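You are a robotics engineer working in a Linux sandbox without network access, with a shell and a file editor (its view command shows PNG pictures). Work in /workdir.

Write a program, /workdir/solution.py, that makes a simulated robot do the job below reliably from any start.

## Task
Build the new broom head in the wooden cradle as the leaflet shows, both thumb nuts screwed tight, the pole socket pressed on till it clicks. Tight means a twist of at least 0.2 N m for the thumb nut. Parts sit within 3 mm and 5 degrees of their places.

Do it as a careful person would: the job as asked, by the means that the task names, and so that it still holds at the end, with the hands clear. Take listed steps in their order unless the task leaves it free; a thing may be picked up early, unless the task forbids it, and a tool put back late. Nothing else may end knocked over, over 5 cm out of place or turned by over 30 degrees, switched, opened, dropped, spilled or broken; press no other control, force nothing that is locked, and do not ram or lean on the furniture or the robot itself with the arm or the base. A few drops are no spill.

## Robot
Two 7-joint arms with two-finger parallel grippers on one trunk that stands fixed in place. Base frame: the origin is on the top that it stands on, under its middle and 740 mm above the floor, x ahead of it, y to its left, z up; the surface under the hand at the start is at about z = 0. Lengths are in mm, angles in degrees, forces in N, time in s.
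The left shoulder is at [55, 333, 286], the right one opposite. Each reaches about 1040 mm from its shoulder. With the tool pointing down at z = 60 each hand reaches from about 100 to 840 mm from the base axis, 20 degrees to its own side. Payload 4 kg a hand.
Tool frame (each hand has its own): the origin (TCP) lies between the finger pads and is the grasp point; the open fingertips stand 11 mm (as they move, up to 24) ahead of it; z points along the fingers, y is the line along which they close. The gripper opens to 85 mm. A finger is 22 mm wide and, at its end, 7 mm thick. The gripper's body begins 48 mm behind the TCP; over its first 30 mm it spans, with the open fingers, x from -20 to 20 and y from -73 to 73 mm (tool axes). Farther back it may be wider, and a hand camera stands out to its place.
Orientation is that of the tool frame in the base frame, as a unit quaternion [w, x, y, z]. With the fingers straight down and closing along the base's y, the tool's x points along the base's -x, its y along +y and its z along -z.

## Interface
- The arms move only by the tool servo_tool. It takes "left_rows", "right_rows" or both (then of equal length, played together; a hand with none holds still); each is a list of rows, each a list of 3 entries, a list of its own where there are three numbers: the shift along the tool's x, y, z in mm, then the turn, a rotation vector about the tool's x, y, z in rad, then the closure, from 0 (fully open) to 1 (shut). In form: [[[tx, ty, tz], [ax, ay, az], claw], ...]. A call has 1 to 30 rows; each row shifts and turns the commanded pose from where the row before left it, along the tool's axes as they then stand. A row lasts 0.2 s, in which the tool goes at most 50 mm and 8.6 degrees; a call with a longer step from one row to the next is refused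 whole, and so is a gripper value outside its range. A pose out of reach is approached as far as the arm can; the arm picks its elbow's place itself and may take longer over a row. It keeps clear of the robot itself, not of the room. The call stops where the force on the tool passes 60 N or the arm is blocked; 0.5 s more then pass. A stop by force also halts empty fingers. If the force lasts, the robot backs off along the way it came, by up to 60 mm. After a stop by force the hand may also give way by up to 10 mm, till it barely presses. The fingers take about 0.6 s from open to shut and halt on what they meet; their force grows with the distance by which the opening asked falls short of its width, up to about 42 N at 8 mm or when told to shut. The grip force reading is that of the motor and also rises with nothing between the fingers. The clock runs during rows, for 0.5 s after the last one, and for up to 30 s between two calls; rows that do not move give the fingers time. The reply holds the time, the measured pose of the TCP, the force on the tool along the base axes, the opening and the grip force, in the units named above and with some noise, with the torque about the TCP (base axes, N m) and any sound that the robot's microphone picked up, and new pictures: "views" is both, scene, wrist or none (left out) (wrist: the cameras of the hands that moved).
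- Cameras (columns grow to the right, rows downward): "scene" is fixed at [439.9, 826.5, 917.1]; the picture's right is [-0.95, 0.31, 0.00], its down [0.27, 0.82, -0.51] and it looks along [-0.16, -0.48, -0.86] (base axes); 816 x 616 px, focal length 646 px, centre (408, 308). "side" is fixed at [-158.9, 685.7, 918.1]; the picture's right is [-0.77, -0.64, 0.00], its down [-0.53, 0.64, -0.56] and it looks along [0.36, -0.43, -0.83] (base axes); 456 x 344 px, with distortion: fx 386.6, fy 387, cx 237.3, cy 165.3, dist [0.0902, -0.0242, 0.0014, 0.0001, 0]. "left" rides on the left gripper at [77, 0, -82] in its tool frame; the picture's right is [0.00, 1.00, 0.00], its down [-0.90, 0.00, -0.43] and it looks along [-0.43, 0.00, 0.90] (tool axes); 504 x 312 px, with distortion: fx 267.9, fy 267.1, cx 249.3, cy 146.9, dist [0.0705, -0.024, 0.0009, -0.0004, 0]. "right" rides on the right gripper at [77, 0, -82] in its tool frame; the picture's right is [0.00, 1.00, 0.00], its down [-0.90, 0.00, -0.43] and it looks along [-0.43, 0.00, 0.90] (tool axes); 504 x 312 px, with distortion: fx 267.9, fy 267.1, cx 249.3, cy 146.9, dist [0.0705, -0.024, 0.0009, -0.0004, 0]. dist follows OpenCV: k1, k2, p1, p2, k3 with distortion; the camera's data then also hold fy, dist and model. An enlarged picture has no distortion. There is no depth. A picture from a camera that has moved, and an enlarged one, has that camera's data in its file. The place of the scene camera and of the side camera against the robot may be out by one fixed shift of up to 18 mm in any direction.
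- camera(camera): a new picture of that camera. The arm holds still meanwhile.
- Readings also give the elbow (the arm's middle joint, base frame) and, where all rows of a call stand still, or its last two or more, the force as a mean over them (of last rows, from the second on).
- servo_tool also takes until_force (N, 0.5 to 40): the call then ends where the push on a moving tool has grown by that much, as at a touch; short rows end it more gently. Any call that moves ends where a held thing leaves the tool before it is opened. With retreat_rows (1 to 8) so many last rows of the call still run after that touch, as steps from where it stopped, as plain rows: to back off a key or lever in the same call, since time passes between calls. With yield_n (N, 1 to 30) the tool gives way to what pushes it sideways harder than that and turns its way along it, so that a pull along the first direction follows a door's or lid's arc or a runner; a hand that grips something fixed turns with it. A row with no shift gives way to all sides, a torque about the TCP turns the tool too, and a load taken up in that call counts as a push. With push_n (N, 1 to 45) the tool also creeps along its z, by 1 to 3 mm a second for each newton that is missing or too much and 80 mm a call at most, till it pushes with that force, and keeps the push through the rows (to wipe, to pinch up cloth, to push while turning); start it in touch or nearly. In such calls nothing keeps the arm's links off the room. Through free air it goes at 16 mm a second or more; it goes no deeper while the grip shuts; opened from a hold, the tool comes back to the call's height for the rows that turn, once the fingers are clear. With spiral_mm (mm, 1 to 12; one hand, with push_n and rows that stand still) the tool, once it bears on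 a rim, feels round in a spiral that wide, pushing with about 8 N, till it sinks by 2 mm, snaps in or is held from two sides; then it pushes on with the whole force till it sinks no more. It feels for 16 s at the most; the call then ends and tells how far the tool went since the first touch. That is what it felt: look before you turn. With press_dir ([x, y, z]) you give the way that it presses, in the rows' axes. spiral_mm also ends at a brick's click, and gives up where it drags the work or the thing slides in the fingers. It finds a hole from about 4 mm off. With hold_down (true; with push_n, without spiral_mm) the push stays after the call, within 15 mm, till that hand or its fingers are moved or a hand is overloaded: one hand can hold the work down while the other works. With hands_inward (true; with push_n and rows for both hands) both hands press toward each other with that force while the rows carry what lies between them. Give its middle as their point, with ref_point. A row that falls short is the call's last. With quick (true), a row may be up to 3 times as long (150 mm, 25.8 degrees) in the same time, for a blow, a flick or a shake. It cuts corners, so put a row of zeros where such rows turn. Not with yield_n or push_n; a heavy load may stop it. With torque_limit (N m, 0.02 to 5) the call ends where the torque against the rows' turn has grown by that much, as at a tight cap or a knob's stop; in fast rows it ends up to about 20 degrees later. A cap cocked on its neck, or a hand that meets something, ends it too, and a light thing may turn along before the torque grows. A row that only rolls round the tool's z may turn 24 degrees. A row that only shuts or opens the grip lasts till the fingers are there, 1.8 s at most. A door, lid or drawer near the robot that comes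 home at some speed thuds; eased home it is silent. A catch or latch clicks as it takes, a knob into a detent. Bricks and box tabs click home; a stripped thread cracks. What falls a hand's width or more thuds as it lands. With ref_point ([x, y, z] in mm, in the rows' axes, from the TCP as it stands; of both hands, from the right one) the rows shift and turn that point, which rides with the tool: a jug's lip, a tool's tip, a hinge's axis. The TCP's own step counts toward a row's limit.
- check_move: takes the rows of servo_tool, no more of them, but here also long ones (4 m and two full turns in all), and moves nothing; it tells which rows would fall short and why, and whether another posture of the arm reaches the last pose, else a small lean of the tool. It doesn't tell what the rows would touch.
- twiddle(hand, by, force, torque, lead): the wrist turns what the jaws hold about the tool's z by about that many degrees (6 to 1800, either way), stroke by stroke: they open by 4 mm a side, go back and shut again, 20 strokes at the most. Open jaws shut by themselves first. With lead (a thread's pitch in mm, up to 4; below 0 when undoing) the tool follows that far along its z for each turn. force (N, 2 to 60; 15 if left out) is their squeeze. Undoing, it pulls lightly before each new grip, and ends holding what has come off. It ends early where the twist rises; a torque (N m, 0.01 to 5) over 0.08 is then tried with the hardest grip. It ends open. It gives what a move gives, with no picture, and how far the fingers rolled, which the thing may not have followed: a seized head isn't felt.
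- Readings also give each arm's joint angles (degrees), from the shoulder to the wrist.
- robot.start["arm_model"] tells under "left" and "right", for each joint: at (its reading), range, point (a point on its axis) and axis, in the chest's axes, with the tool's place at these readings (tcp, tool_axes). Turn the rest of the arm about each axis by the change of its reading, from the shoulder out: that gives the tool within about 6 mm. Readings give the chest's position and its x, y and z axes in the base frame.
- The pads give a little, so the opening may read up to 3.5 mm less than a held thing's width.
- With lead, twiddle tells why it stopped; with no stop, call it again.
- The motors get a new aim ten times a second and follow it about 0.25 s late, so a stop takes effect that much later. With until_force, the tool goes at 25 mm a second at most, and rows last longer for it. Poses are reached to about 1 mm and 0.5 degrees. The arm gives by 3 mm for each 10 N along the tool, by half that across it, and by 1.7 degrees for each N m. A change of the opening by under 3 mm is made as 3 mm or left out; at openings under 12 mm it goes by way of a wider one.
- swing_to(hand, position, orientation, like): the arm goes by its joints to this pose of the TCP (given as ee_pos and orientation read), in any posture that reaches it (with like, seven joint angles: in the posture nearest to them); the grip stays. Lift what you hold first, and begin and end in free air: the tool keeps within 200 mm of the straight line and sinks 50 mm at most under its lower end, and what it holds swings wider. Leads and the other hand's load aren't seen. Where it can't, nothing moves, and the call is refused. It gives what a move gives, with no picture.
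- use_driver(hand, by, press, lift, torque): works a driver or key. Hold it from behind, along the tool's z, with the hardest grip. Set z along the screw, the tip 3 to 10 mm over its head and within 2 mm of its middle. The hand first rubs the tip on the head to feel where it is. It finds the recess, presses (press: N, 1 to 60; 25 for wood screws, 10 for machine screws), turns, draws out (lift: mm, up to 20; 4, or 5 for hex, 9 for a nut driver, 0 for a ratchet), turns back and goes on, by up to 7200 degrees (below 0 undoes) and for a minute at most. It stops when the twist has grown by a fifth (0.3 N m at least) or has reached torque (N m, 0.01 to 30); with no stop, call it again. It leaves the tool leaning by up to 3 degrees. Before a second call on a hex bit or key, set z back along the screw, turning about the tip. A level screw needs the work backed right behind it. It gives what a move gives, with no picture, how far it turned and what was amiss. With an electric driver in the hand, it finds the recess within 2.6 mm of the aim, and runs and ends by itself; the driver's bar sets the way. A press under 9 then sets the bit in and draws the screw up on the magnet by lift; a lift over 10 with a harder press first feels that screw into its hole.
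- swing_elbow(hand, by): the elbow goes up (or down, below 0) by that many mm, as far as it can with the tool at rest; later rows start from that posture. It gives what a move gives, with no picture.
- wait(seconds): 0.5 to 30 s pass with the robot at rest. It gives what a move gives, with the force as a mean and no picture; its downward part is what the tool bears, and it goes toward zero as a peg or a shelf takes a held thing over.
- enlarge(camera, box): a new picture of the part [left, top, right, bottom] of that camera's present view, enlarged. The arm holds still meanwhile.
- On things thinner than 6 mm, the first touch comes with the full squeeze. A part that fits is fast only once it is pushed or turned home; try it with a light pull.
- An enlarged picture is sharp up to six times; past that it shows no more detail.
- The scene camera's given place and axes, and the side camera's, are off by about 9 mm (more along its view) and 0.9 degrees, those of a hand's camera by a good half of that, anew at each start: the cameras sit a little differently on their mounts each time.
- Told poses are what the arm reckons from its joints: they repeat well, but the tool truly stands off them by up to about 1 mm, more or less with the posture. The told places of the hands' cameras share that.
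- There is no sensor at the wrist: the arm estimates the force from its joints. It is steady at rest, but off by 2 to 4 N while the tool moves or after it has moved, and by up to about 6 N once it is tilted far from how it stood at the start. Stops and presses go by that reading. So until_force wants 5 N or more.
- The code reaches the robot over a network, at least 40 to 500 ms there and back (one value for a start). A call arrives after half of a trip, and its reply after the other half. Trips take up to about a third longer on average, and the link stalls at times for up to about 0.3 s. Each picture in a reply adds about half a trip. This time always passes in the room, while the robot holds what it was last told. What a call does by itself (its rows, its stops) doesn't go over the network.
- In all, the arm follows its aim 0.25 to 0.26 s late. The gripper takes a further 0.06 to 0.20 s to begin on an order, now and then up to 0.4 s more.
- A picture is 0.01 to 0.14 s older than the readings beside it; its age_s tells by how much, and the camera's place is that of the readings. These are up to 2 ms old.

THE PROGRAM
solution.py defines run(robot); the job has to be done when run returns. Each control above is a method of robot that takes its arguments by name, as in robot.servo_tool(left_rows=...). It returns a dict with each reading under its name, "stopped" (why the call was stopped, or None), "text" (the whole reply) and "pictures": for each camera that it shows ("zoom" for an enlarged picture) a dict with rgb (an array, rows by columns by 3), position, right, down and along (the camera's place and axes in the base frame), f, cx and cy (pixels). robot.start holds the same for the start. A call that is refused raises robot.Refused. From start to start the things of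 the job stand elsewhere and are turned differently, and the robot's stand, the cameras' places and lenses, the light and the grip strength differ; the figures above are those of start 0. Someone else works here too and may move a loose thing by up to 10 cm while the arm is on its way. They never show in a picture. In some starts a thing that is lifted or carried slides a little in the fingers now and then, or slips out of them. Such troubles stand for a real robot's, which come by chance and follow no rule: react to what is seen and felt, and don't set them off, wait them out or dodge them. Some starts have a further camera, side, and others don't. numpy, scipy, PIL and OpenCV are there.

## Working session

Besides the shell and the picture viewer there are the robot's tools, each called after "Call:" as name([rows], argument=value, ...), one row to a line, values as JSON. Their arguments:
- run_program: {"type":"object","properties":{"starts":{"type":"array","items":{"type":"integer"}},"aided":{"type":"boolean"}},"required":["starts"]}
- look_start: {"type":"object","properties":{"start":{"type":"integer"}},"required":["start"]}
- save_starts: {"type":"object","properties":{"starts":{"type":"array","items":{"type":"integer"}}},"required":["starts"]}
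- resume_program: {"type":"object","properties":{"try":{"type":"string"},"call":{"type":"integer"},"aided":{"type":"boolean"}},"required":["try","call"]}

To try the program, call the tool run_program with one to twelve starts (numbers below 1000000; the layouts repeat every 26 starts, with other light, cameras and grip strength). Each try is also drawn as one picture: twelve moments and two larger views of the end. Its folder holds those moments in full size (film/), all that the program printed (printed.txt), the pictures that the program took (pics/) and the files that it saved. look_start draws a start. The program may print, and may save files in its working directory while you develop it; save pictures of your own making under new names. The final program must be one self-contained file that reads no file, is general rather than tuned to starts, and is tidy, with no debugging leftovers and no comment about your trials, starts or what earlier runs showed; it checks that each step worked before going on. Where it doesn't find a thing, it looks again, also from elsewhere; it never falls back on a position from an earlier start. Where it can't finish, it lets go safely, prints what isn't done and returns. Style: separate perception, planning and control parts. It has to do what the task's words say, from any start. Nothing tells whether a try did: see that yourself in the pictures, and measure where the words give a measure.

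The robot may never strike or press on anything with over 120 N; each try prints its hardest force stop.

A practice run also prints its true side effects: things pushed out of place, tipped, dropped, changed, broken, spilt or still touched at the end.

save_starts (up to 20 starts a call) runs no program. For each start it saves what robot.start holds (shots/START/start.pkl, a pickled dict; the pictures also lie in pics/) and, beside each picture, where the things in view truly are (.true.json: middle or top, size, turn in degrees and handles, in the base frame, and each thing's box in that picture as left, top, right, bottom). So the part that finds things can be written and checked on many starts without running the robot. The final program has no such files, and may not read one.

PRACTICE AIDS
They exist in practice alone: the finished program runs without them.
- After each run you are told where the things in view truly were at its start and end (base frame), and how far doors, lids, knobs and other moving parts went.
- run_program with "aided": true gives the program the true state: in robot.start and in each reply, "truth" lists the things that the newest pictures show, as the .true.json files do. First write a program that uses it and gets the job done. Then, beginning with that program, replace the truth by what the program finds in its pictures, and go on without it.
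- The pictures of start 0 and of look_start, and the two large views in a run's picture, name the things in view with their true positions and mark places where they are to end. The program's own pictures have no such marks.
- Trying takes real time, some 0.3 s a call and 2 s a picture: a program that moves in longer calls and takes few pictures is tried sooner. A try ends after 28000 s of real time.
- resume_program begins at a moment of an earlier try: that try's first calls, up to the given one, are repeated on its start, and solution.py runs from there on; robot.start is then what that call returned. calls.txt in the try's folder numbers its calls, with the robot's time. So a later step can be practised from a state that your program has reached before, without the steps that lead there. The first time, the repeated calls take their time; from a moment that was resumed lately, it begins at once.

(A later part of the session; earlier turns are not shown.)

```bash
cd /workdir && cat src/20_perception.py | sed -n 150,405p
```

```text
    offsets = np.arange(-half, half + 1) * cell
    grid = np.stack([*np.meshgrid(offsets, offsets), np.full((len(offsets),) * 2, float(height))], -1)
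    inside = shape.distance(carry(inverse(rest), grid)) < 0
    around = (cv2.distanceTransform((~inside).astype(np.uint8), cv2.DIST_L2, 3) <= 3) & ~inside
    pattern = (inside / inside.sum() - around / around.sum()).astype(np.float32)
    headings = [0.0] if kind == "nut" else np.arange(0, 180, np.clip(np.degrees(1.5 * cell / extent), 3, 10))
    scores = []
    for heading in headings:
        turned = cv2.warpAffine(pattern, cv2.getRotationMatrix2D((half, half), -heading, 1), pattern.shape)
        scores.append(np.sqrt(np.maximum(cv2.matchTemplate(own, turned, cv2.TM_CCORR), 0)
                              * np.maximum(cv2.matchTemplate(behind, -turned, cv2.TM_CCORR), 0.1)))
    scores = np.array(scores)
    best, found = scores.max(0), []
    for _ in range(count):
        row, column = np.unravel_index(best.argmax(), best.shape)
        heading = headings[scores[:, row, column].argmax()]
        found.append((float(best[row, column]), rest_pose(kind, xs[column + half], ys[row + half], heading)))
        cv2.circle(best, (int(column), int(row)), int(np.clip(extent, 20, 38) / cell), -1, -1)
    return found


def table_extent(views):
    """How far to the back, left and right the table top has been seen."""
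    xs, ys = np.arange(100, 900, 5.0), np.arange(-1100, 1100, 5.0)
    table = (colour_maps(views, ["bare table"], 0, xs, ys)[0] > 0.7).astype(np.uint8)
    table = cv2.morphologyEx(table, cv2.MORPH_OPEN, np.ones((7, 7), np.uint8))
    rows, columns = np.flatnonzero(table.sum(1) > 20), np.flatnonzero(table.sum(0) > 12)
    return (xs[columns[-1]], ys[rows[-1]], ys[rows[0]]) if len(rows) and len(columns) else (0, 0, 0)


# ---- Fitting models to edges

class Edges:
    """The visible edge points of a thing in one view, each with the picture's contrast across it."""

    STEP = 0.5

    def __init__(self, view, thing, others, reach):
        shape, eye = thing.shape, carry(inverse(thing.pose), view.eye)
        points = carry(thing.pose, shape.points)
        pixels = view.project(points)
        seen, outline = shape.facing(eye)
        own = np.flatnonzero(seen)
        own = own[~shape.hides(shape.points[own], eye)]
        chosen = own[(view.sample(view.mask(), pixels) > 0.99)[own]]
        for body in others:
            back = inverse(body.pose)
            chosen = chosen[~body.shape.hides(carry(back, points[chosen]), carry(back, view.eye))]
        self.share_in_view = len(chosen) / max(len(own), 1)
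        chosen = chosen[np.unique(pixels[chosen] // 2 @ (1, 1000), return_index=True)[1]]
        self.points, self.outline, pixels = points[chosen], outline[chosen], pixels[chosen]
        tangents = unit(view.project(self.points + 0.1 * shape.tangents[chosen] @ thing.pose[:3, :3].T) - pixels)
        normals = tangents[:, ::-1] * (-1, 1)
        self.pixels, self.normals = pixels, normals
        self.slopes = np.stack([((view.project(self.points + 0.1 * axis) - pixels) * normals).sum(1) / 0.1
                                for axis in np.eye(3)], 1)
        self.scale = view.focal[0] / np.linalg.norm(thing.middle - view.eye)
        count = int((reach * self.scale + 4) / self.STEP)
        self.offsets = np.arange(-count, count + 1) * self.STEP
        self.slope = self.contrast = np.zeros((0, len(self.offsets)))
        if len(pixels):
            across = np.arange(-count - 2, count + 3) * self.STEP
            spots = (pixels[:, None, None] + across[:, None, None] * normals[:, None, None]
                     + np.array([-1.2, 0, 1.2])[:, None] * tangents[:, None, None])
            colours = view.sample(view.image, spots, cv2.INTER_CUBIC).mean(2)
            self.slope = np.linalg.norm(colours[:, 4:] - colours[:, :-4], axis=-1)
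            ratio = self.slope / (1.5 + view.grain + 0.06 * colours[:, 2:-2].mean(-1))
            self.contrast = ratio ** 2 / (1 + ratio ** 2)
        left, right = np.roll(self.slope, 1, 1), np.roll(self.slope, -1, 1)
        self.peaks = self.contrast * ((self.slope > left) & (self.slope >= right))
        self.peaks[:, [0, -1]] = 0
        self.places = self.offsets + self.STEP / 2 * (left - right) / np.minimum(left + right - 2 * self.slope, -1e-6)

    def jacobian(self, pivot):
        """How far each point moves across its edge, in pixels, for small motions in the pivot's axes."""
        return np.c_[self.slopes @ pivot[:3, :3], np.cross(self.points - pivot[:3, 3], self.slopes) @ pivot[:3, :3]]

    def agreement(self, motions, jacobian, blur):
        """The summed contrast under the points after each of the motions."""
        spread = np.exp(-0.5 * ((self.offsets[:, None] - self.offsets) / blur) ** 2)
        soft = np.minimum(self.peaks @ spread, 1) * np.where(self.outline, 1, 0.6)[:, None]
        sums = []
        for first in range(0, len(motions), 200):
            index = ((motions[first:first + 200] @ jacobian.T - self.offsets[0]) / self.STEP).round().astype(int)
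            sums.append(soft[np.arange(len(soft)), np.clip(index, 0, len(self.offsets) - 1)].sum(1))
        return np.concatenate(sums)

    def nearest(self, expected, window):
        """The offset and the weight of the picture's edge that is nearest to each expected offset."""
        merit = self.peaks * np.exp(-0.5 * ((self.offsets - expected[:, None]) / window) ** 2)
        rows, best = np.arange(len(merit)), merit.argmax(1)
        return np.where(merit[rows, best] > 0, self.places[rows, best], 0), merit[rows, best]


def in_sight(thing, eye, others, balls):
    """The share of the upper half of a thing that neither other things nor the balls hide from an eye."""
    points = carry(thing.pose, thing.shape.points)
    points = points[points[:, 2] >= np.median(points[:, 2])][::3]
    rays, to_balls = unit(eye - points), balls[:, :3] - points[:, None]
    along = np.clip(np.einsum("pbk,pk->pb", to_balls, rays), 0, np.linalg.norm(eye - thing.middle))
    free = (np.linalg.norm(to_balls - along[..., None] * rays[:, None], axis=-1) > balls[:, 3]).all(1)
    for body in others:
        back = inverse(body.pose)
        free &= ~body.shape.hides(carry(back, points), carry(back, eye))
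    return free.mean()


def sweep(edge_sets, pivot, spread):
    """The motion, on a grid within the six spreads, that lays the edges best on those of the pictures."""
    jacobians = [edges.jacobian(pivot) for edges in edge_sets]
    effect = spread * np.sqrt((np.concatenate(jacobians) ** 2).mean(0))
    cell = 0.7
    while np.prod(2 * np.round(effect / cell) + 1) > 6000:
        cell *= 1.1
    steps = np.array(list(itertools.product(*(np.arange(-n, n + 1) / max(n, 1) for n in np.round(effect / cell)))))
    score = sum(edges.agreement(steps * spread, jacobian, max(0.8, 0.7 * cell))
                for edges, jacobian in zip(edge_sets, jacobians))
    return steps[(score * (1 - 0.02 * (steps ** 2).sum(1))).argmax()] * spread


def settle(edge_sets, jacobians, expected, spread, so_far):
    """Robust least squares for a motion, with the whole motion so far held within the spread."""
    jacobian, expected = np.concatenate(jacobians), list(expected)
    prior = 1 / np.maximum(spread, 1e-6) ** 2
    for window in (1.6, 1.3, 1.0, 0.8, 0.8):
        found = [edges.nearest(each, window) for edges, each in zip(edge_sets, expected)]
        offsets, weights = (np.concatenate(column) for column in zip(*found))
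        weighted = jacobian.T * weights
        step = np.linalg.solve(weighted @ jacobian + np.diag(prior), weighted @ offsets - prior * so_far)
        expected = [each @ step for each in jacobians]
    return step


def fit(thing, views, spread, others=(), pivot=None, inner=False):
    """Moves a thing onto its edges in the views and returns the share of its outline that is borne out.

    The spread gives three shifts in mm and three turns in degrees, in the pivot's axes or else the base's.
    With inner, the share is that of all its visible edges, and it counts for less where few of them are in view.
    """
    pivot = shift(*thing.middle) if pivot is None else pivot
    spread = np.r_[spread[:3], np.radians(spread[3:])]
    radius = np.linalg.norm(thing.shape.high - thing.shape.low) / 2
    total = np.zeros(6)
    for narrowing in (1, 0.3, 0):
        reach = narrowing * (1.3 * spread[:3].max() + radius * spread[3:].max())
        edge_sets = [Edges(view, thing, others, reach) for view in views]
        edge_sets = [edges for edges in edge_sets if len(edges.points) > 5]
        if not edge_sets:
            return 0.0
        jacobians = [edges.jacobian(pivot) for edges in edge_sets]
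        step = sweep(edge_sets, pivot, spread * narrowing) if narrowing else np.zeros(6)
        step = settle(edge_sets, jacobians, [each @ step for each in jacobians], spread, total)
        thing.pose = pivot @ motion(step) @ inverse(pivot) @ thing.pose
        pivot, total = pivot @ shift(*step[:3]), total + step
    weights = [edges.nearest(jacobian @ step, max(1.0, 0.5 * edges.scale))[1][edges.outline | inner]
               for edges, jacobian in zip(edge_sets, jacobians)]
    in_view = sum(edges.share_in_view for edges in edge_sets) / min(len(views), 3)
    share = float(np.concatenate(weights).sum() / (sum(map(len, weights)) + 5))
    return share * min(in_view / 0.35, 1) if inner else share


def refine(thing, views, spread, others=(), pivot=None):
    """A copy of a thing, fitted close to where it was thought to be, or farther off where that is clearly better."""
    near, far = Thing(thing.kind, thing.pose), Thing(thing.kind, thing.pose)
    near.score = fit(near, views, np.minimum(spread, 1.5), others, pivot)
    far.score = fit(far, views, spread, others, pivot)
    return far if far.score > near.score + 0.04 else near


def refine_held(thing, views, others, pads):
    """A copy of a thing, fitted as it may have slid and turned between the pads."""
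    def fitted(along, tilt):
        slid = Thing(thing.kind, pads @ shift(along) @ turn("y", tilt) @ inverse(pads) @ thing.pose)
        return refine(slid, views, [10, 2, 12, 1, 8, 1], others, pads)

    near = fitted(0, 0)
    if near.score > 0.6:
        return near
    far = max(itertools.starmap(fitted, itertools.product((-14, 0, 14), range(-28, 29, 14))),
              key=lambda guess: guess.score)
    return far if far.score > near.score + 0.06 else near


def seems_slid(thing, view, others):
    """Whether the edges of a long thing are borne out better some way along its length."""
    def score(along):
        slid = Thing(thing.kind, thing.pose @ shift(along))
        return fit(slid, [view], [6, 1, 0, 0, 0, 0.5], others, thing.pose, inner=True)

    return max(score(side * along) for side in SIDES for along in range(24, 100, 12)) > score(0) + 0.05


def calibrate(views, target, others):
    """Corrects a camera's mount, and the pose of a fixed target, from views of it at several turns of the hand.

    Returns the share of the target's outline that the views then bear out.
    """
    camera = views[0].camera
    spread = np.array([6, 6, 6, 0.015, 0.015, 0.015, 50, 50, 0.02, 1e-5, 1e-5, 0.2])
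    for reach in (12.0, 6.0, 3.0, 0.0, 0.0):
        pivot = shift(*target.middle)
        edge_sets, jacobians, expected = [], [], []
        for view in views:
            alone = Thing(target.kind, target.pose)
            if reach:
                fit(alone, [view], reach * np.array([1, 1, 0.7, 0.04, 0.04, 0.2]), others,
                    pose_of(view.pose[:3, :3], target.middle))
            edges = Edges(view, target, others, 2 * reach)
            edge_sets.append(edges)
            jacobians.append(np.c_[-edges.jacobian(view.pose), edges.jacobian(pivot)])
            moved = view.project(carry(alone.pose @ inverse(target.pose), edges.points))
            expected.append(((moved - edges.pixels) * edges.normals).sum(1))
        step = settle(edge_sets, jacobians, expected, spread, np.r_[step_of(camera.correction), np.zeros(6)])
        camera.correction = camera.correction @ motion(step[:6])
        target.pose = pivot @ motion(step[6:]) @ inverse(pivot) @ target.pose
    return fit(target, views, np.zeros(6), others)


# ---- Telling what stands where

LEAST_SCORE = {"leaflet": 0.10, "carton": 0.10, "cradle": 0.12, "frame": 0.12, "strip": 0.09, "block": 0.09,
               "cover": 0.12, "nut": 0.12, "socket": 0.14}
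ON_TABLE = {"leaflet": [45, 45, 0, 0, 0, 3], "carton": [25, 25, 0, 0, 0, 4], "nut": [6, 6, 0, 0, 0, 0],
            "socket": [6, 6, 0, 0, 0, 8], "block": [6, 6, 0, 0, 0, 6]}


def overlap(first, second):
    return (np.linalg.norm(first.middle - second.middle) < 20
            or second.shape.distance(carry(inverse(second.pose), first.middle)) < 3)


def identify(kind, views, bounds, known, count=1):
    """Up to count things of a kind within the bounds, the surest first; none lies in a known thing."""
    screens = [thing for thing in known if kind in ("nut", "socket") or thing.kind in ("leaflet", "carton")]
    rated = []
    for colour_score, pose in propose(kind, views, bounds, screens, count + 4):
        thing = Thing(kind, pose)
        if colour_score > 0.1:
            thing.score = colour_score * fit(thing, views, ON_TABLE.get(kind, [8, 8, 0, 0, 0, 3]), known)
            rated.append(thing)
    found = []
    for thing in sorted(rated, key=lambda thing: -thing.score):
        if thing.score > LEAST_SCORE[kind] and not any(overlap(thing, other) for other in [*known, *found]):
            found.append(thing)
    return found[:count]


def holder_of(kind, parts, views):
    """The holder in which these parts stand."""
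    x, y, _ = np.mean([part.middle for part in parts], 0)
    holder = Thing(kind, pose_of(parts[0].pose[:3, :3], (x, y, 0)))
    full = kind == "strip holder" or len(parts) == 4
    fit(holder, views, [6, 6, 0, 0, 0, 2] if full else [52, 30, 0, 0, 0, 2], parts, holder.pose)
    return holder
```

View /workdir/work/m.png

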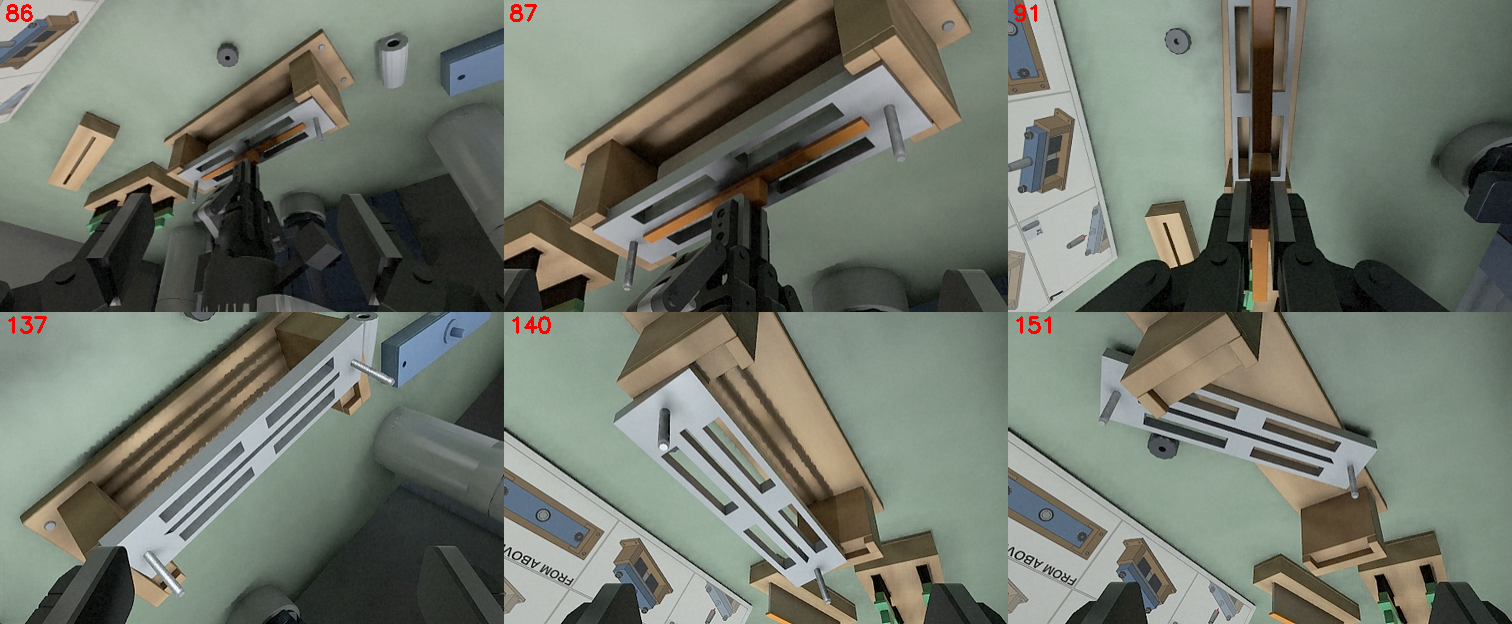

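```bash
cd /workdir && cat src/35_grasps.py
```

```text
# ---- Grasps

LOOK_BACK = 125.0  # how far a hand stands back from a part to look at it
PAD_MARGIN = 1.5  # how far the pads keep off a part till they close
DOWN = turn("x", 180)
# How far a part has to be above its seat to be free of it.
SEAT_DEPTH = {"frame": 8, "strip": 67, "block": 67, "cover": 37, "nut": 6, "socket": 6}
# The rolls at which a fallen round part may be set down in between, so as to turn it over.
TURNING_ROLLS = {"nut": [90], "socket": [0]}
MEETING_POINTS = [(400, 0, 340), (400, 130, 340), (400, -130, 340), (350, 0, 450)]


class Grasp(NamedTuple):
    """The tool's pose on a part, the part's width there, and whether the part can be seated from it."""
    cost: float
    pose: np.ndarray
    width: float
    seating: bool

    @property
    def balls(self):
        return hand_balls(opening_for(self.width))


class Reach(NamedTuple):
    """How a hand gets to a part: its grasp, and the posture in which it first stands back from it."""
    cost: float
    hand: str
    grasp: Grasp
    joints: np.ndarray


def opening_for(width):
    return min(width + 16, 85.0)


def closing_directions(thing, grip):
    """The lines along which the fingers may close on a thing as it lies."""
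    axis = thing.pose[:3, 2]
    if thing.kind not in ROUND or grip.closing is UPWARD:
        lines = [thing.pose[:3, :3] @ grip.closing]
    elif abs(axis[2]) > 0.7:
        lines = [thing.pose[:3, :3] @ turn("z", heading)[:3, 0] for heading in range(0, 180, 30)]
    else:
        lines = [Rotation.from_rotvec(axis * roll, degrees=True).apply(unit(np.cross(axis, UPWARD)))
                 for roll in (0, -12, 12, -24, 24)]
    return [side * line for line in lines for side in SIDES if abs(line[2]) < 0.8]


def slant(direction):
    """The angle of a direction from straight down."""
    return np.degrees(np.arccos(np.clip(-direction[2], -1, 1)))


def tip_corners(width):
    """The outer corners of the fingertips, opened for this width, about the middle between them."""
    return np.array([(x, side * (opening_for(width) / 2 + 7), 0) for x in (-11, 11) for side in SIDES])


def deepest(thing, grip, tips, supports):
    """How far the fingertips can go on from a pose without meeting the table, the thing or what it lies on."""
    depths = np.arange(12, -4, -0.5)
    corners = carry(tips, tip_corners(grip.width) + depths[:, None, None] * UPWARD)
    free = corners[..., 2] > (1.8 if thing.fallen else 2.5)
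    free &= carry(inverse(thing.pose), corners)[..., 2] > grip.floor
    for support in supports:
        free &= support.shape.distance(carry(inverse(support.pose), corners)) > 2.5
    half, edge = grip.width / 2 + PAD_MARGIN, 11 + PAD_MARGIN
    pads = np.array(list(itertools.product(np.linspace(-edge, edge, 5), (-half, half), range(-40, 1, 2))))
    for depth in depths[free.all(1)]:
        if thing.shape.distance(carry(inverse(thing.pose) @ tips @ shift(z=depth), pads)).min() > 0:
            return depth
    return None


def grasps(thing, grips, supports=(), most_slant=65):
    """The ways to hold a thing as it lies by these grips."""
    found = []
    for grip in grips:
        for across, tilt, offset in itertools.product(closing_directions(thing, grip), range(-180, 180, 15),
                                                      grip.offsets):
            ahead = unit(np.cross(across, -UPWARD))
            tips = (pose_of(np.c_[ahead, across, np.cross(ahead, across)], carry(thing.pose, grip.point))
                    @ turn("y", tilt) @ shift(offset))
            depth = deepest(thing, grip, tips, supports) if slant(tips[:3, 2]) < most_slant else None
            if depth is None:
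                continue
            pose = inverse(thing.pose) @ tips @ shift(z=depth - fingertip(grip.width))
            if (thing.shape.distance(carry(pose, WRIST_BALLS[:, :3])) > WRIST_BALLS[:, 3]).all():
                cost = grip.cost + (slant(tips[:3, 2]) / 22) ** 2 + (across[2] / 0.25) ** 2
                cost += (max(3 - depth, 0) / 3) ** 2 + (offset / 8) ** 2
                found.append(Grasp(cost, pose, grip.width, np.isfinite(grip.floor)))
    return found


def unspent(options, thing, world):
    """Yields the grasps, dearer or left out where they have been tried in vain on the thing as it lies."""
    for grasp in options:
        tries = sum(max(difference(thing.pose @ grasp.pose, tool)) < 8 for tool in world.grips)
        failures = max(0, tries - 1) if grasp.seating else tries
        if failures < 2:
            yield grasp._replace(cost=grasp.cost + 8 * failures)


def hands_apart(first, second):
    """The gap between two hands on one part."""
    return gap_between(*(carry_balls(grasp.pose[None], grasp.balls)[0] for grasp in (first, second))).min()


@functools.cache
def grasps_aloft(kind):
    """The ways to hold a part that hangs in the air: those that can seat it, and further ones."""
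    aloft = Thing(kind, shift(z=500))
    further = [grasp._replace(cost=8.0, seating=False) for grasp in grasps(aloft, RESCUE_GRIPS[kind], most_slant=181)]
    return grasps(aloft, GRIPS[kind], most_slant=35), further


def neighbours(thing, world, reach):
    points = carry(thing.pose, thing.shape.points[::3])
    return [other for other in world.besides(thing) if other.kind not in ("leaflet", "carton")
            and other.shape.distance(carry(inverse(other.pose), points)).min() < reach]


def lift_way(thing, world):
    """The shifts that raise a thing over what stands round it, drawing it out first where that hangs over it."""
    near, points = neighbours(thing, world, 45), carry(thing.pose, thing.shape.points[::3])
    level = max([0.0] + [other.corners[:, 2].max() for other in near]) + 25
    rise = max(level - thing.corners[:, 2].min(), 40) * UPWARD

    def gap(way):
        moved = points + np.concatenate([np.linspace(first, last, 16) for first, last in way])[:, None]
        return min([0.0] + [other.shape.distance(carry(inverse(other.pose), moved)).min() for other in near])

    if thing.fallen:
        allowed = gap([(0 * rise, 0 * rise)]) - 1.5
        for distance, heading in [(0, 0), *itertools.product(range(15, 91, 15), range(0, 360, 45))]:
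            out = distance * turn("z", heading)[:3, 0] + 2 * UPWARD
            if gap([(2 * UPWARD, out), (out, out + rise)]) > allowed:
                return [2 * UPWARD, out, out + rise][0 if distance else 2:]
    return [rise]


def bearings(thing):
    """The ways to bear on a thing from above with the shut fingertips."""
    balls, found = hand_balls(0), []
    spots = carry(thing.pose, thing.shape.balls()[:, :3])
    spots = spots[np.unique((spots - thing.middle)[:, :2] // 22, axis=0, return_index=True)[1]]
    heights = np.arange(thing.corners[:, 2].max() + 10, 2, -1)
    for spot, heading, tilt in itertools.product(spots, range(0, 360, 30), (0, -25, 25, -45, 45)):
        tool = shift(*spot[:2]) @ turn("z", heading) @ DOWN @ turn("y", tilt) @ shift(z=-fingertip(0))
        placed = carry(tool, balls[:, :3]) + heights[:, None, None] * UPWARD
        gaps = thing.shape.distance(carry(inverse(thing.pose), placed)) - balls[:, 3]
        touch = (gaps.min(1) < 0).argmax()
        if gaps[touch].min() < 0 < gaps[touch, balls[:, 2] < 15].min():
            cost = (tilt / 22) ** 2 + np.linalg.norm((spot - thing.middle)[:2]) / 20
            found.append(Grasp(cost, inverse(thing.pose) @ raised(tool, heights[touch]), 0, False))
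    return found


def slip(thing, grasp, way):
    """How far fingertips that bear on a thing would come free of it as they set off; below zero where they push it."""
    balls = hand_balls(0)
    moved = carry(inverse(thing.pose) @ shift(*8 * unit(way)) @ thing.pose @ grasp.pose, balls[:, :3])
    return (thing.shape.distance(moved) - balls[:, 3]).min()


def drag_ways(thing, world):
    """Level shifts along which a thing can be drawn without meeting others, by the room that they leave it."""
    points, rated = carry(thing.pose, thing.shape.points[::3]) + 2 * UPWARD, []
    for distance, heading in itertools.product((30, 55, 80), range(0, 360, 20)):
        way = distance * turn("z", heading)[:3, 0]
        moved = points + np.linspace(0 * way, way, 12)[:, None]
        gaps = np.min([other.shape.distance(carry(inverse(other.pose), moved)) for other in world.besides(thing)], 0)
        x, y = moved[..., 0], moved[..., 1]
        gaps = np.min([gaps, x - 130, world.back - x, world.left - y, y - world.right], (0, 2))
        if gaps.min() > min(gaps[0], 0) - 1:
            rated.append((min(gaps[-1], 50) - 0.1 * np.linalg.norm((thing.middle + way - MEETING_POINTS[0])[:2]), way))
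    return [way for _, way in sorted(rated, key=lambda pair: -pair[0])]


def seat_variants(kind, seat):
    """The poses in which a part fills a seat."""
    return [seat @ turn("z", heading) for heading in range(0, 360, 30 if kind in ROUND else 180)]


def hover(kind, tool):
    """The tool's pose high over a seat, from where the part is lined up."""
    return raised(tool, SEAT_DEPTH[kind] + (30 if kind == "cover" else 50))


def landing_slant(tool, width, slack=0.0):
    """The slant of a hand that sets a part down; infinite where it is too flat or its fingers meet the table."""
    tips = carry(tool @ shift(z=fingertip(width)), tip_corners(width))
    return slant(tool[:3, 2]) if slant(tool[:3, 2]) < 70 and tips[:, 2].min() > 0.5 - slack else np.inf


def landing_postures(planner, hand, kind, tool, width, surroundings, slack=0.0):
    """Costs and joint angles, at the hover pose, of the postures that can put a part down at this tool pose.

    The slack, in mm, eases the gaps for a part that sits in the fingers a little otherwise than was planned.
    """
    lean = landing_slant(tool, width, slack)
    if np.isinf(lean):
        return np.zeros(0), np.zeros((0, 7))
    poses = [hover(kind, tool), tool, tool @ shift(z=-LOOK_BACK)]
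    costs, joints = planner.postures(hand, poses, hand_balls(opening_for(width)), surroundings, 2 - slack)
    return costs + (lean / 22) ** 2, joints


def free_spots(thing, world):
    """Yields places on the table with room for a thing and a hand, the best first."""
    spots = np.array(list(itertools.product(range(280, 481, 40), range(-480, 481, 40), [20])), float)
    room = np.min([other.shape.distance(carry(inverse(other.pose), spots)) - 0.4 * other.shape.high[2]
                   for other in world.besides(thing)], 0)
    room = np.minimum.reduce([room, world.back - spots[:, 0] - 100, world.left - spots[:, 1] - 100,
                              spots[:, 1] - world.right - 100])
    room -= np.linalg.norm(thing.shape.high - thing.shape.low) / 2
    for _ in range(4):
        x, y, _ = spots[(np.minimum(room, 120) - 0.1 * np.linalg.norm(spots - thing.middle, axis=1)).argmax()]
        yield x, y
        room[np.linalg.norm(spots[:, :2] - (x, y), axis=1) < 120] = -np.inf


def stagings(thing, world):
    """Yields poses on the table in which a thing may be set down in between."""
    rolls = [ROLLS[thing.kind][0]] if thing.kind not in IN_HOLDER else []
    rolls += TURNING_ROLLS.get(thing.kind, []) if thing.fallen else []
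    for (x, y), heading, roll in itertools.product(free_spots(thing, world), (-90, -135, -45, 180, 0, 135, 45), rolls):
        yield rest_pose(thing.kind, x, y, heading, roll)


def meeting_poses(grasp_of):
    """Poses of a part in which the two hands on it reach in from their own sides."""
    left, right = (carry(grasp_of[hand].pose, [(0, 0, 0), (0, 0, -300)]) for hand in HANDS)
    spin = Rotation.align_vectors([ACROSS], [left[1] - right[1]])[0].as_matrix()
    centred = pose_of(spin, -spin @ (left[0] + right[0]) / 2)
    return [shift(*point) @ turn("y", roll) @ centred for point in MEETING_POINTS for roll in range(0, 360, 30)]


class Plan(NamedTuple):
    """How a part is got at, and its route from there: "seat", "other hand", "table" or "drag"."""
    reach: Reach
    route: str
    goals: list


class Handling:
    """Plans how the hands take one part to its seat."""

    def __init__(self, planner, thing, seat, riders=()):
        self.planner, self.thing, self.seats = planner, thing, seat_variants(thing.kind, seat)
        self.surroundings = {hand: planner.surroundings(hand, [thing, *riders]) for hand in HANDS}
        self.landing_costs = {}

    def landing_cost(self, hand, grasp, goals):
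        keys = []
        for goal in goals:
            tool = goal @ grasp.pose
            keys.append((hand, *np.round(tool * [5, 5, 5, 0.2]).flat))
            if keys[-1] not in self.landing_costs:
                costs, _ = landing_postures(self.planner, hand, self.thing.kind, tool, grasp.width,
                                            self.surroundings[hand])
                self.landing_costs[keys[-1]] = costs.min(initial=np.inf)
        return min(self.landing_costs[key] for key in keys)

    def reach(self, hand, grasp, pose, surroundings, lift=()):
        """The easiest way for a hand to get to the part in this pose and to lift it."""
        tool = pose @ grasp.pose
        poses = [tool @ shift(z=-LOOK_BACK), tool, *(shift(*step) @ tool for step in lift)]
        costs, joints = self.planner.postures(hand, poses, grasp.balls, surroundings)
        return Reach(grasp.cost + costs.min(), hand, grasp, joints[costs.argmin()]) if len(costs) else UNREACHABLE

    def pick(self, thing, least_onward, onward, hand_costs):
        """The easiest pick of the part as it lies, given a lower bound and the cost of going on from a grasp."""
        world, best = self.planner.world, UNREACHABLE
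        rescue, supports = (RESCUE_GRIPS[thing.kind], neighbours(thing, world, 5)) if thing.fallen else ([], [])
        options = [(grasp.cost + least_onward(grasp), grasp)
                   for grasp in unspent(grasps(thing, GRIPS[thing.kind] + rescue, supports), thing, world)]
        lift = lift_way(thing, world)
        for (least, grasp), hand in itertools.product(sorted(options, key=lambda option: option[0])[:240], HANDS):
            if least >= best.cost:
                break
            reach = self.reach(hand, grasp, thing.pose, self.surroundings[hand], lift)
            if reach.cost + least - grasp.cost < best.cost:
                best = easiest([best, reach._replace(cost=reach.cost + hand_costs[hand] + onward(hand, grasp))])
        return best

    def pick_for(self, thing, goals, hand_costs):
        """The easiest pick from which one hand can set the part down in one of the goal poses."""
        def least_onward(grasp):
            if goals is self.seats and not grasp.seating:
                return np.inf
            return (min(landing_slant(goal @ grasp.pose, grasp.width) for goal in goals) / 22) ** 2

        return self.pick(thing, least_onward, lambda hand, grasp: self.landing_cost(hand, grasp, goals), hand_costs)

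    def second_grasps(self, taker, first):
        """Grasps for the taker, clear of the first: those that seat the part, or else that leave room for one."""
        def clear_of(grasp, options):
            gaps = [(hands_apart(grasp, option), option) for option in options]
            return [option._replace(cost=option.cost + 6 * max(1 - gap / 30, 0) ** 2)
                    for gap, option in gaps if gap > 12]

        def seating_after(grasp, hand):
            costed = [option._replace(cost=option.cost + self.landing_cost(hand, option, self.seats))
                      for option in clear_of(grasp, seating)]
            return sorted((option for option in costed if np.isfinite(option.cost)), key=lambda option: option.cost)

        seating, further = grasps_aloft(self.thing.kind)
        relays = (relay._replace(cost=relay.cost + last.cost) for relay in clear_of(first, further)
                  for last in seating_after(relay, other_hand(taker))[:1])
        return (seating_after(first, taker) or sorted(relays, key=lambda option: option.cost))[:4]

    def takeover(self, taker, options, pose, giver_joints, giver_width):
        """The easiest way for a hand to get to the part as the other one holds it."""
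        surroundings = self.planner.surroundings(taker, [self.thing], giver_joints, giver_width)
        return easiest(self.reach(taker, grasp, pose, surroundings) for grasp in options)

    def meetings(self, giver, first):
        """Ways to hand the part over, the easiest first: the cost, and the giver's tool pose and posture."""
        taker, found = other_hand(giver), [(np.inf, None, None)]
        for second in self.second_grasps(taker, first):
            if second.cost > found[0][0] - 2 or not (second.seating or np.isfinite(self.meetings(taker, second)[0][0])):
                continue
            for pose in meeting_poses({giver: first, taker: second}):
                tool = pose @ first.pose
                costs, joints = self.planner.postures(giver, [tool, tool @ shift(z=-LOOK_BACK)], first.balls,
                                                      self.surroundings[giver], least_gap=10)
                if costs.min(initial=np.inf) + second.cost < found[0][0]:
                    posture = joints[costs.argmin()]
                    cost = costs.min() + self.takeover(taker, [second], pose, posture, first.width).cost
                    found = sorted([*found, (cost, tool, posture)], key=lambda way: way[0])
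        return found

    def by_way_of_table(self, hand_costs, limit):
        """A plan to set the part down where it can be picked for its seat at a cost under the limit, or None."""
        for pose in stagings(self.thing, self.planner.world):
            goals, staged = seat_variants(self.thing.kind, pose), Thing(self.thing.kind, pose)
            there, staged.fallen = self.pick_for(self.thing, goals, hand_costs), self.thing.fallen
            if there.hand and self.pick_for(staged, self.seats, dict.fromkeys(HANDS, 0)).cost < limit:
                return Plan(there, "table", goals)
        return None

    def by_way_of_other_hand(self, hand_costs, limit):
        """A plan to hand the part over at a cost under the limit, or None."""
        def least_onward(grasp):
            return min((second.cost + 3 for hand in HANDS for second in self.second_grasps(hand, grasp)),
                       default=np.inf)

        reach = self.pick(self.thing, least_onward, lambda hand, grasp: self.meetings(hand, grasp)[0][0], hand_costs)
        return Plan(reach, "other hand", self.seats) if reach.cost < limit else None

    def can_pick(self, pose):
        """Whether a hand could take the part at all if it lay in this pose."""
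        thing = Thing(self.thing.kind, pose)
        thing.fallen = self.thing.fallen
        return bool(self.pick(thing, lambda _: 0, lambda *_: 0, dict.fromkeys(HANDS, 0)).hand)

    def by_dragging(self):
        """A plan to draw the part out to where the fingers have room, or None."""
        thing, options = self.thing, bearings(self.thing)
        ways = drag_ways(thing, self.planner.world)[:16]
        for way in sorted(ways, key=lambda way: not self.can_pick(shift(*way) @ thing.pose)):
            best = UNREACHABLE
            costed = [grasp._replace(cost=grasp.cost + 0.7 * (8 + slip(thing, grasp, way))) for grasp in options]
            for grasp, hand in itertools.product(sorted(costed, key=lambda grasp: grasp.cost)[:400], HANDS):
                if grasp.cost < best.cost:
                    best = easiest([best, self.reach(hand, grasp, thing.pose, self.surroundings[hand], [way / 2, way])])
            if best.hand:
                return Plan(best, "drag", [shift(*way) @ thing.pose])
        return None

    def plan(self, hand_costs):
        """The plan for the part as it lies: straight to its seat unless a way round is much easier."""
        thing = self.thing
        plan = Plan(self.pick_for(thing, self.seats, hand_costs), "seat", self.seats)
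        limit = plan.reach.cost - 6
        if limit > (20 if thing.fallen else 10) and self.can_pick(thing.pose):
            way_round = self.by_way_of_table(hand_costs, min(limit, 20 if thing.fallen else 13))
            if thing.fallen and not way_round:
                way_round = self.by_way_of_other_hand(hand_costs, limit)
            plan = way_round or plan
        if thing.fallen and not plan.reach.hand:
            return self.by_dragging() or plan
        return plan


UNREACHABLE = Reach(np.inf, None, None, None)


def easiest(reaches):
    return min(reaches, key=lambda reach: reach.cost, default=UNREACHABLE)


def plan_upright(planner, thing, height, width, hand_costs):
    """The hand, tool pose and posture for working on a seated thing from straight above, with room to turn."""
    options = []
    tools = [shift(*thing.pose[:3, 3]) @ shift(z=height) @ turn("z", heading) @ DOWN for heading in range(0, 360, 30)]
    for hand in HANDS:
        surroundings = planner.surroundings(hand, [thing])
        crowding = max(0.0, planner.WANTED_GAP - planner.hand_gap(hand, tools, hand_balls(width), surroundings))
        for tool in tools:
            costs, joints = planner.postures(hand, [tool @ shift(z=-LOOK_BACK), tool], hand_balls(width), surroundings)
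            if len(costs):
                costs = costs + hand_costs[hand] + crowding / 3 + (joints[:, 6] / 90) ** 2
                options.append((costs.min(), hand, tool, joints[costs.argmin()]))
    if not options:
        raise NoWay(f"no hand can get over the {thing.kind}")
    return min(options, key=lambda option: option[0])[1:]
```

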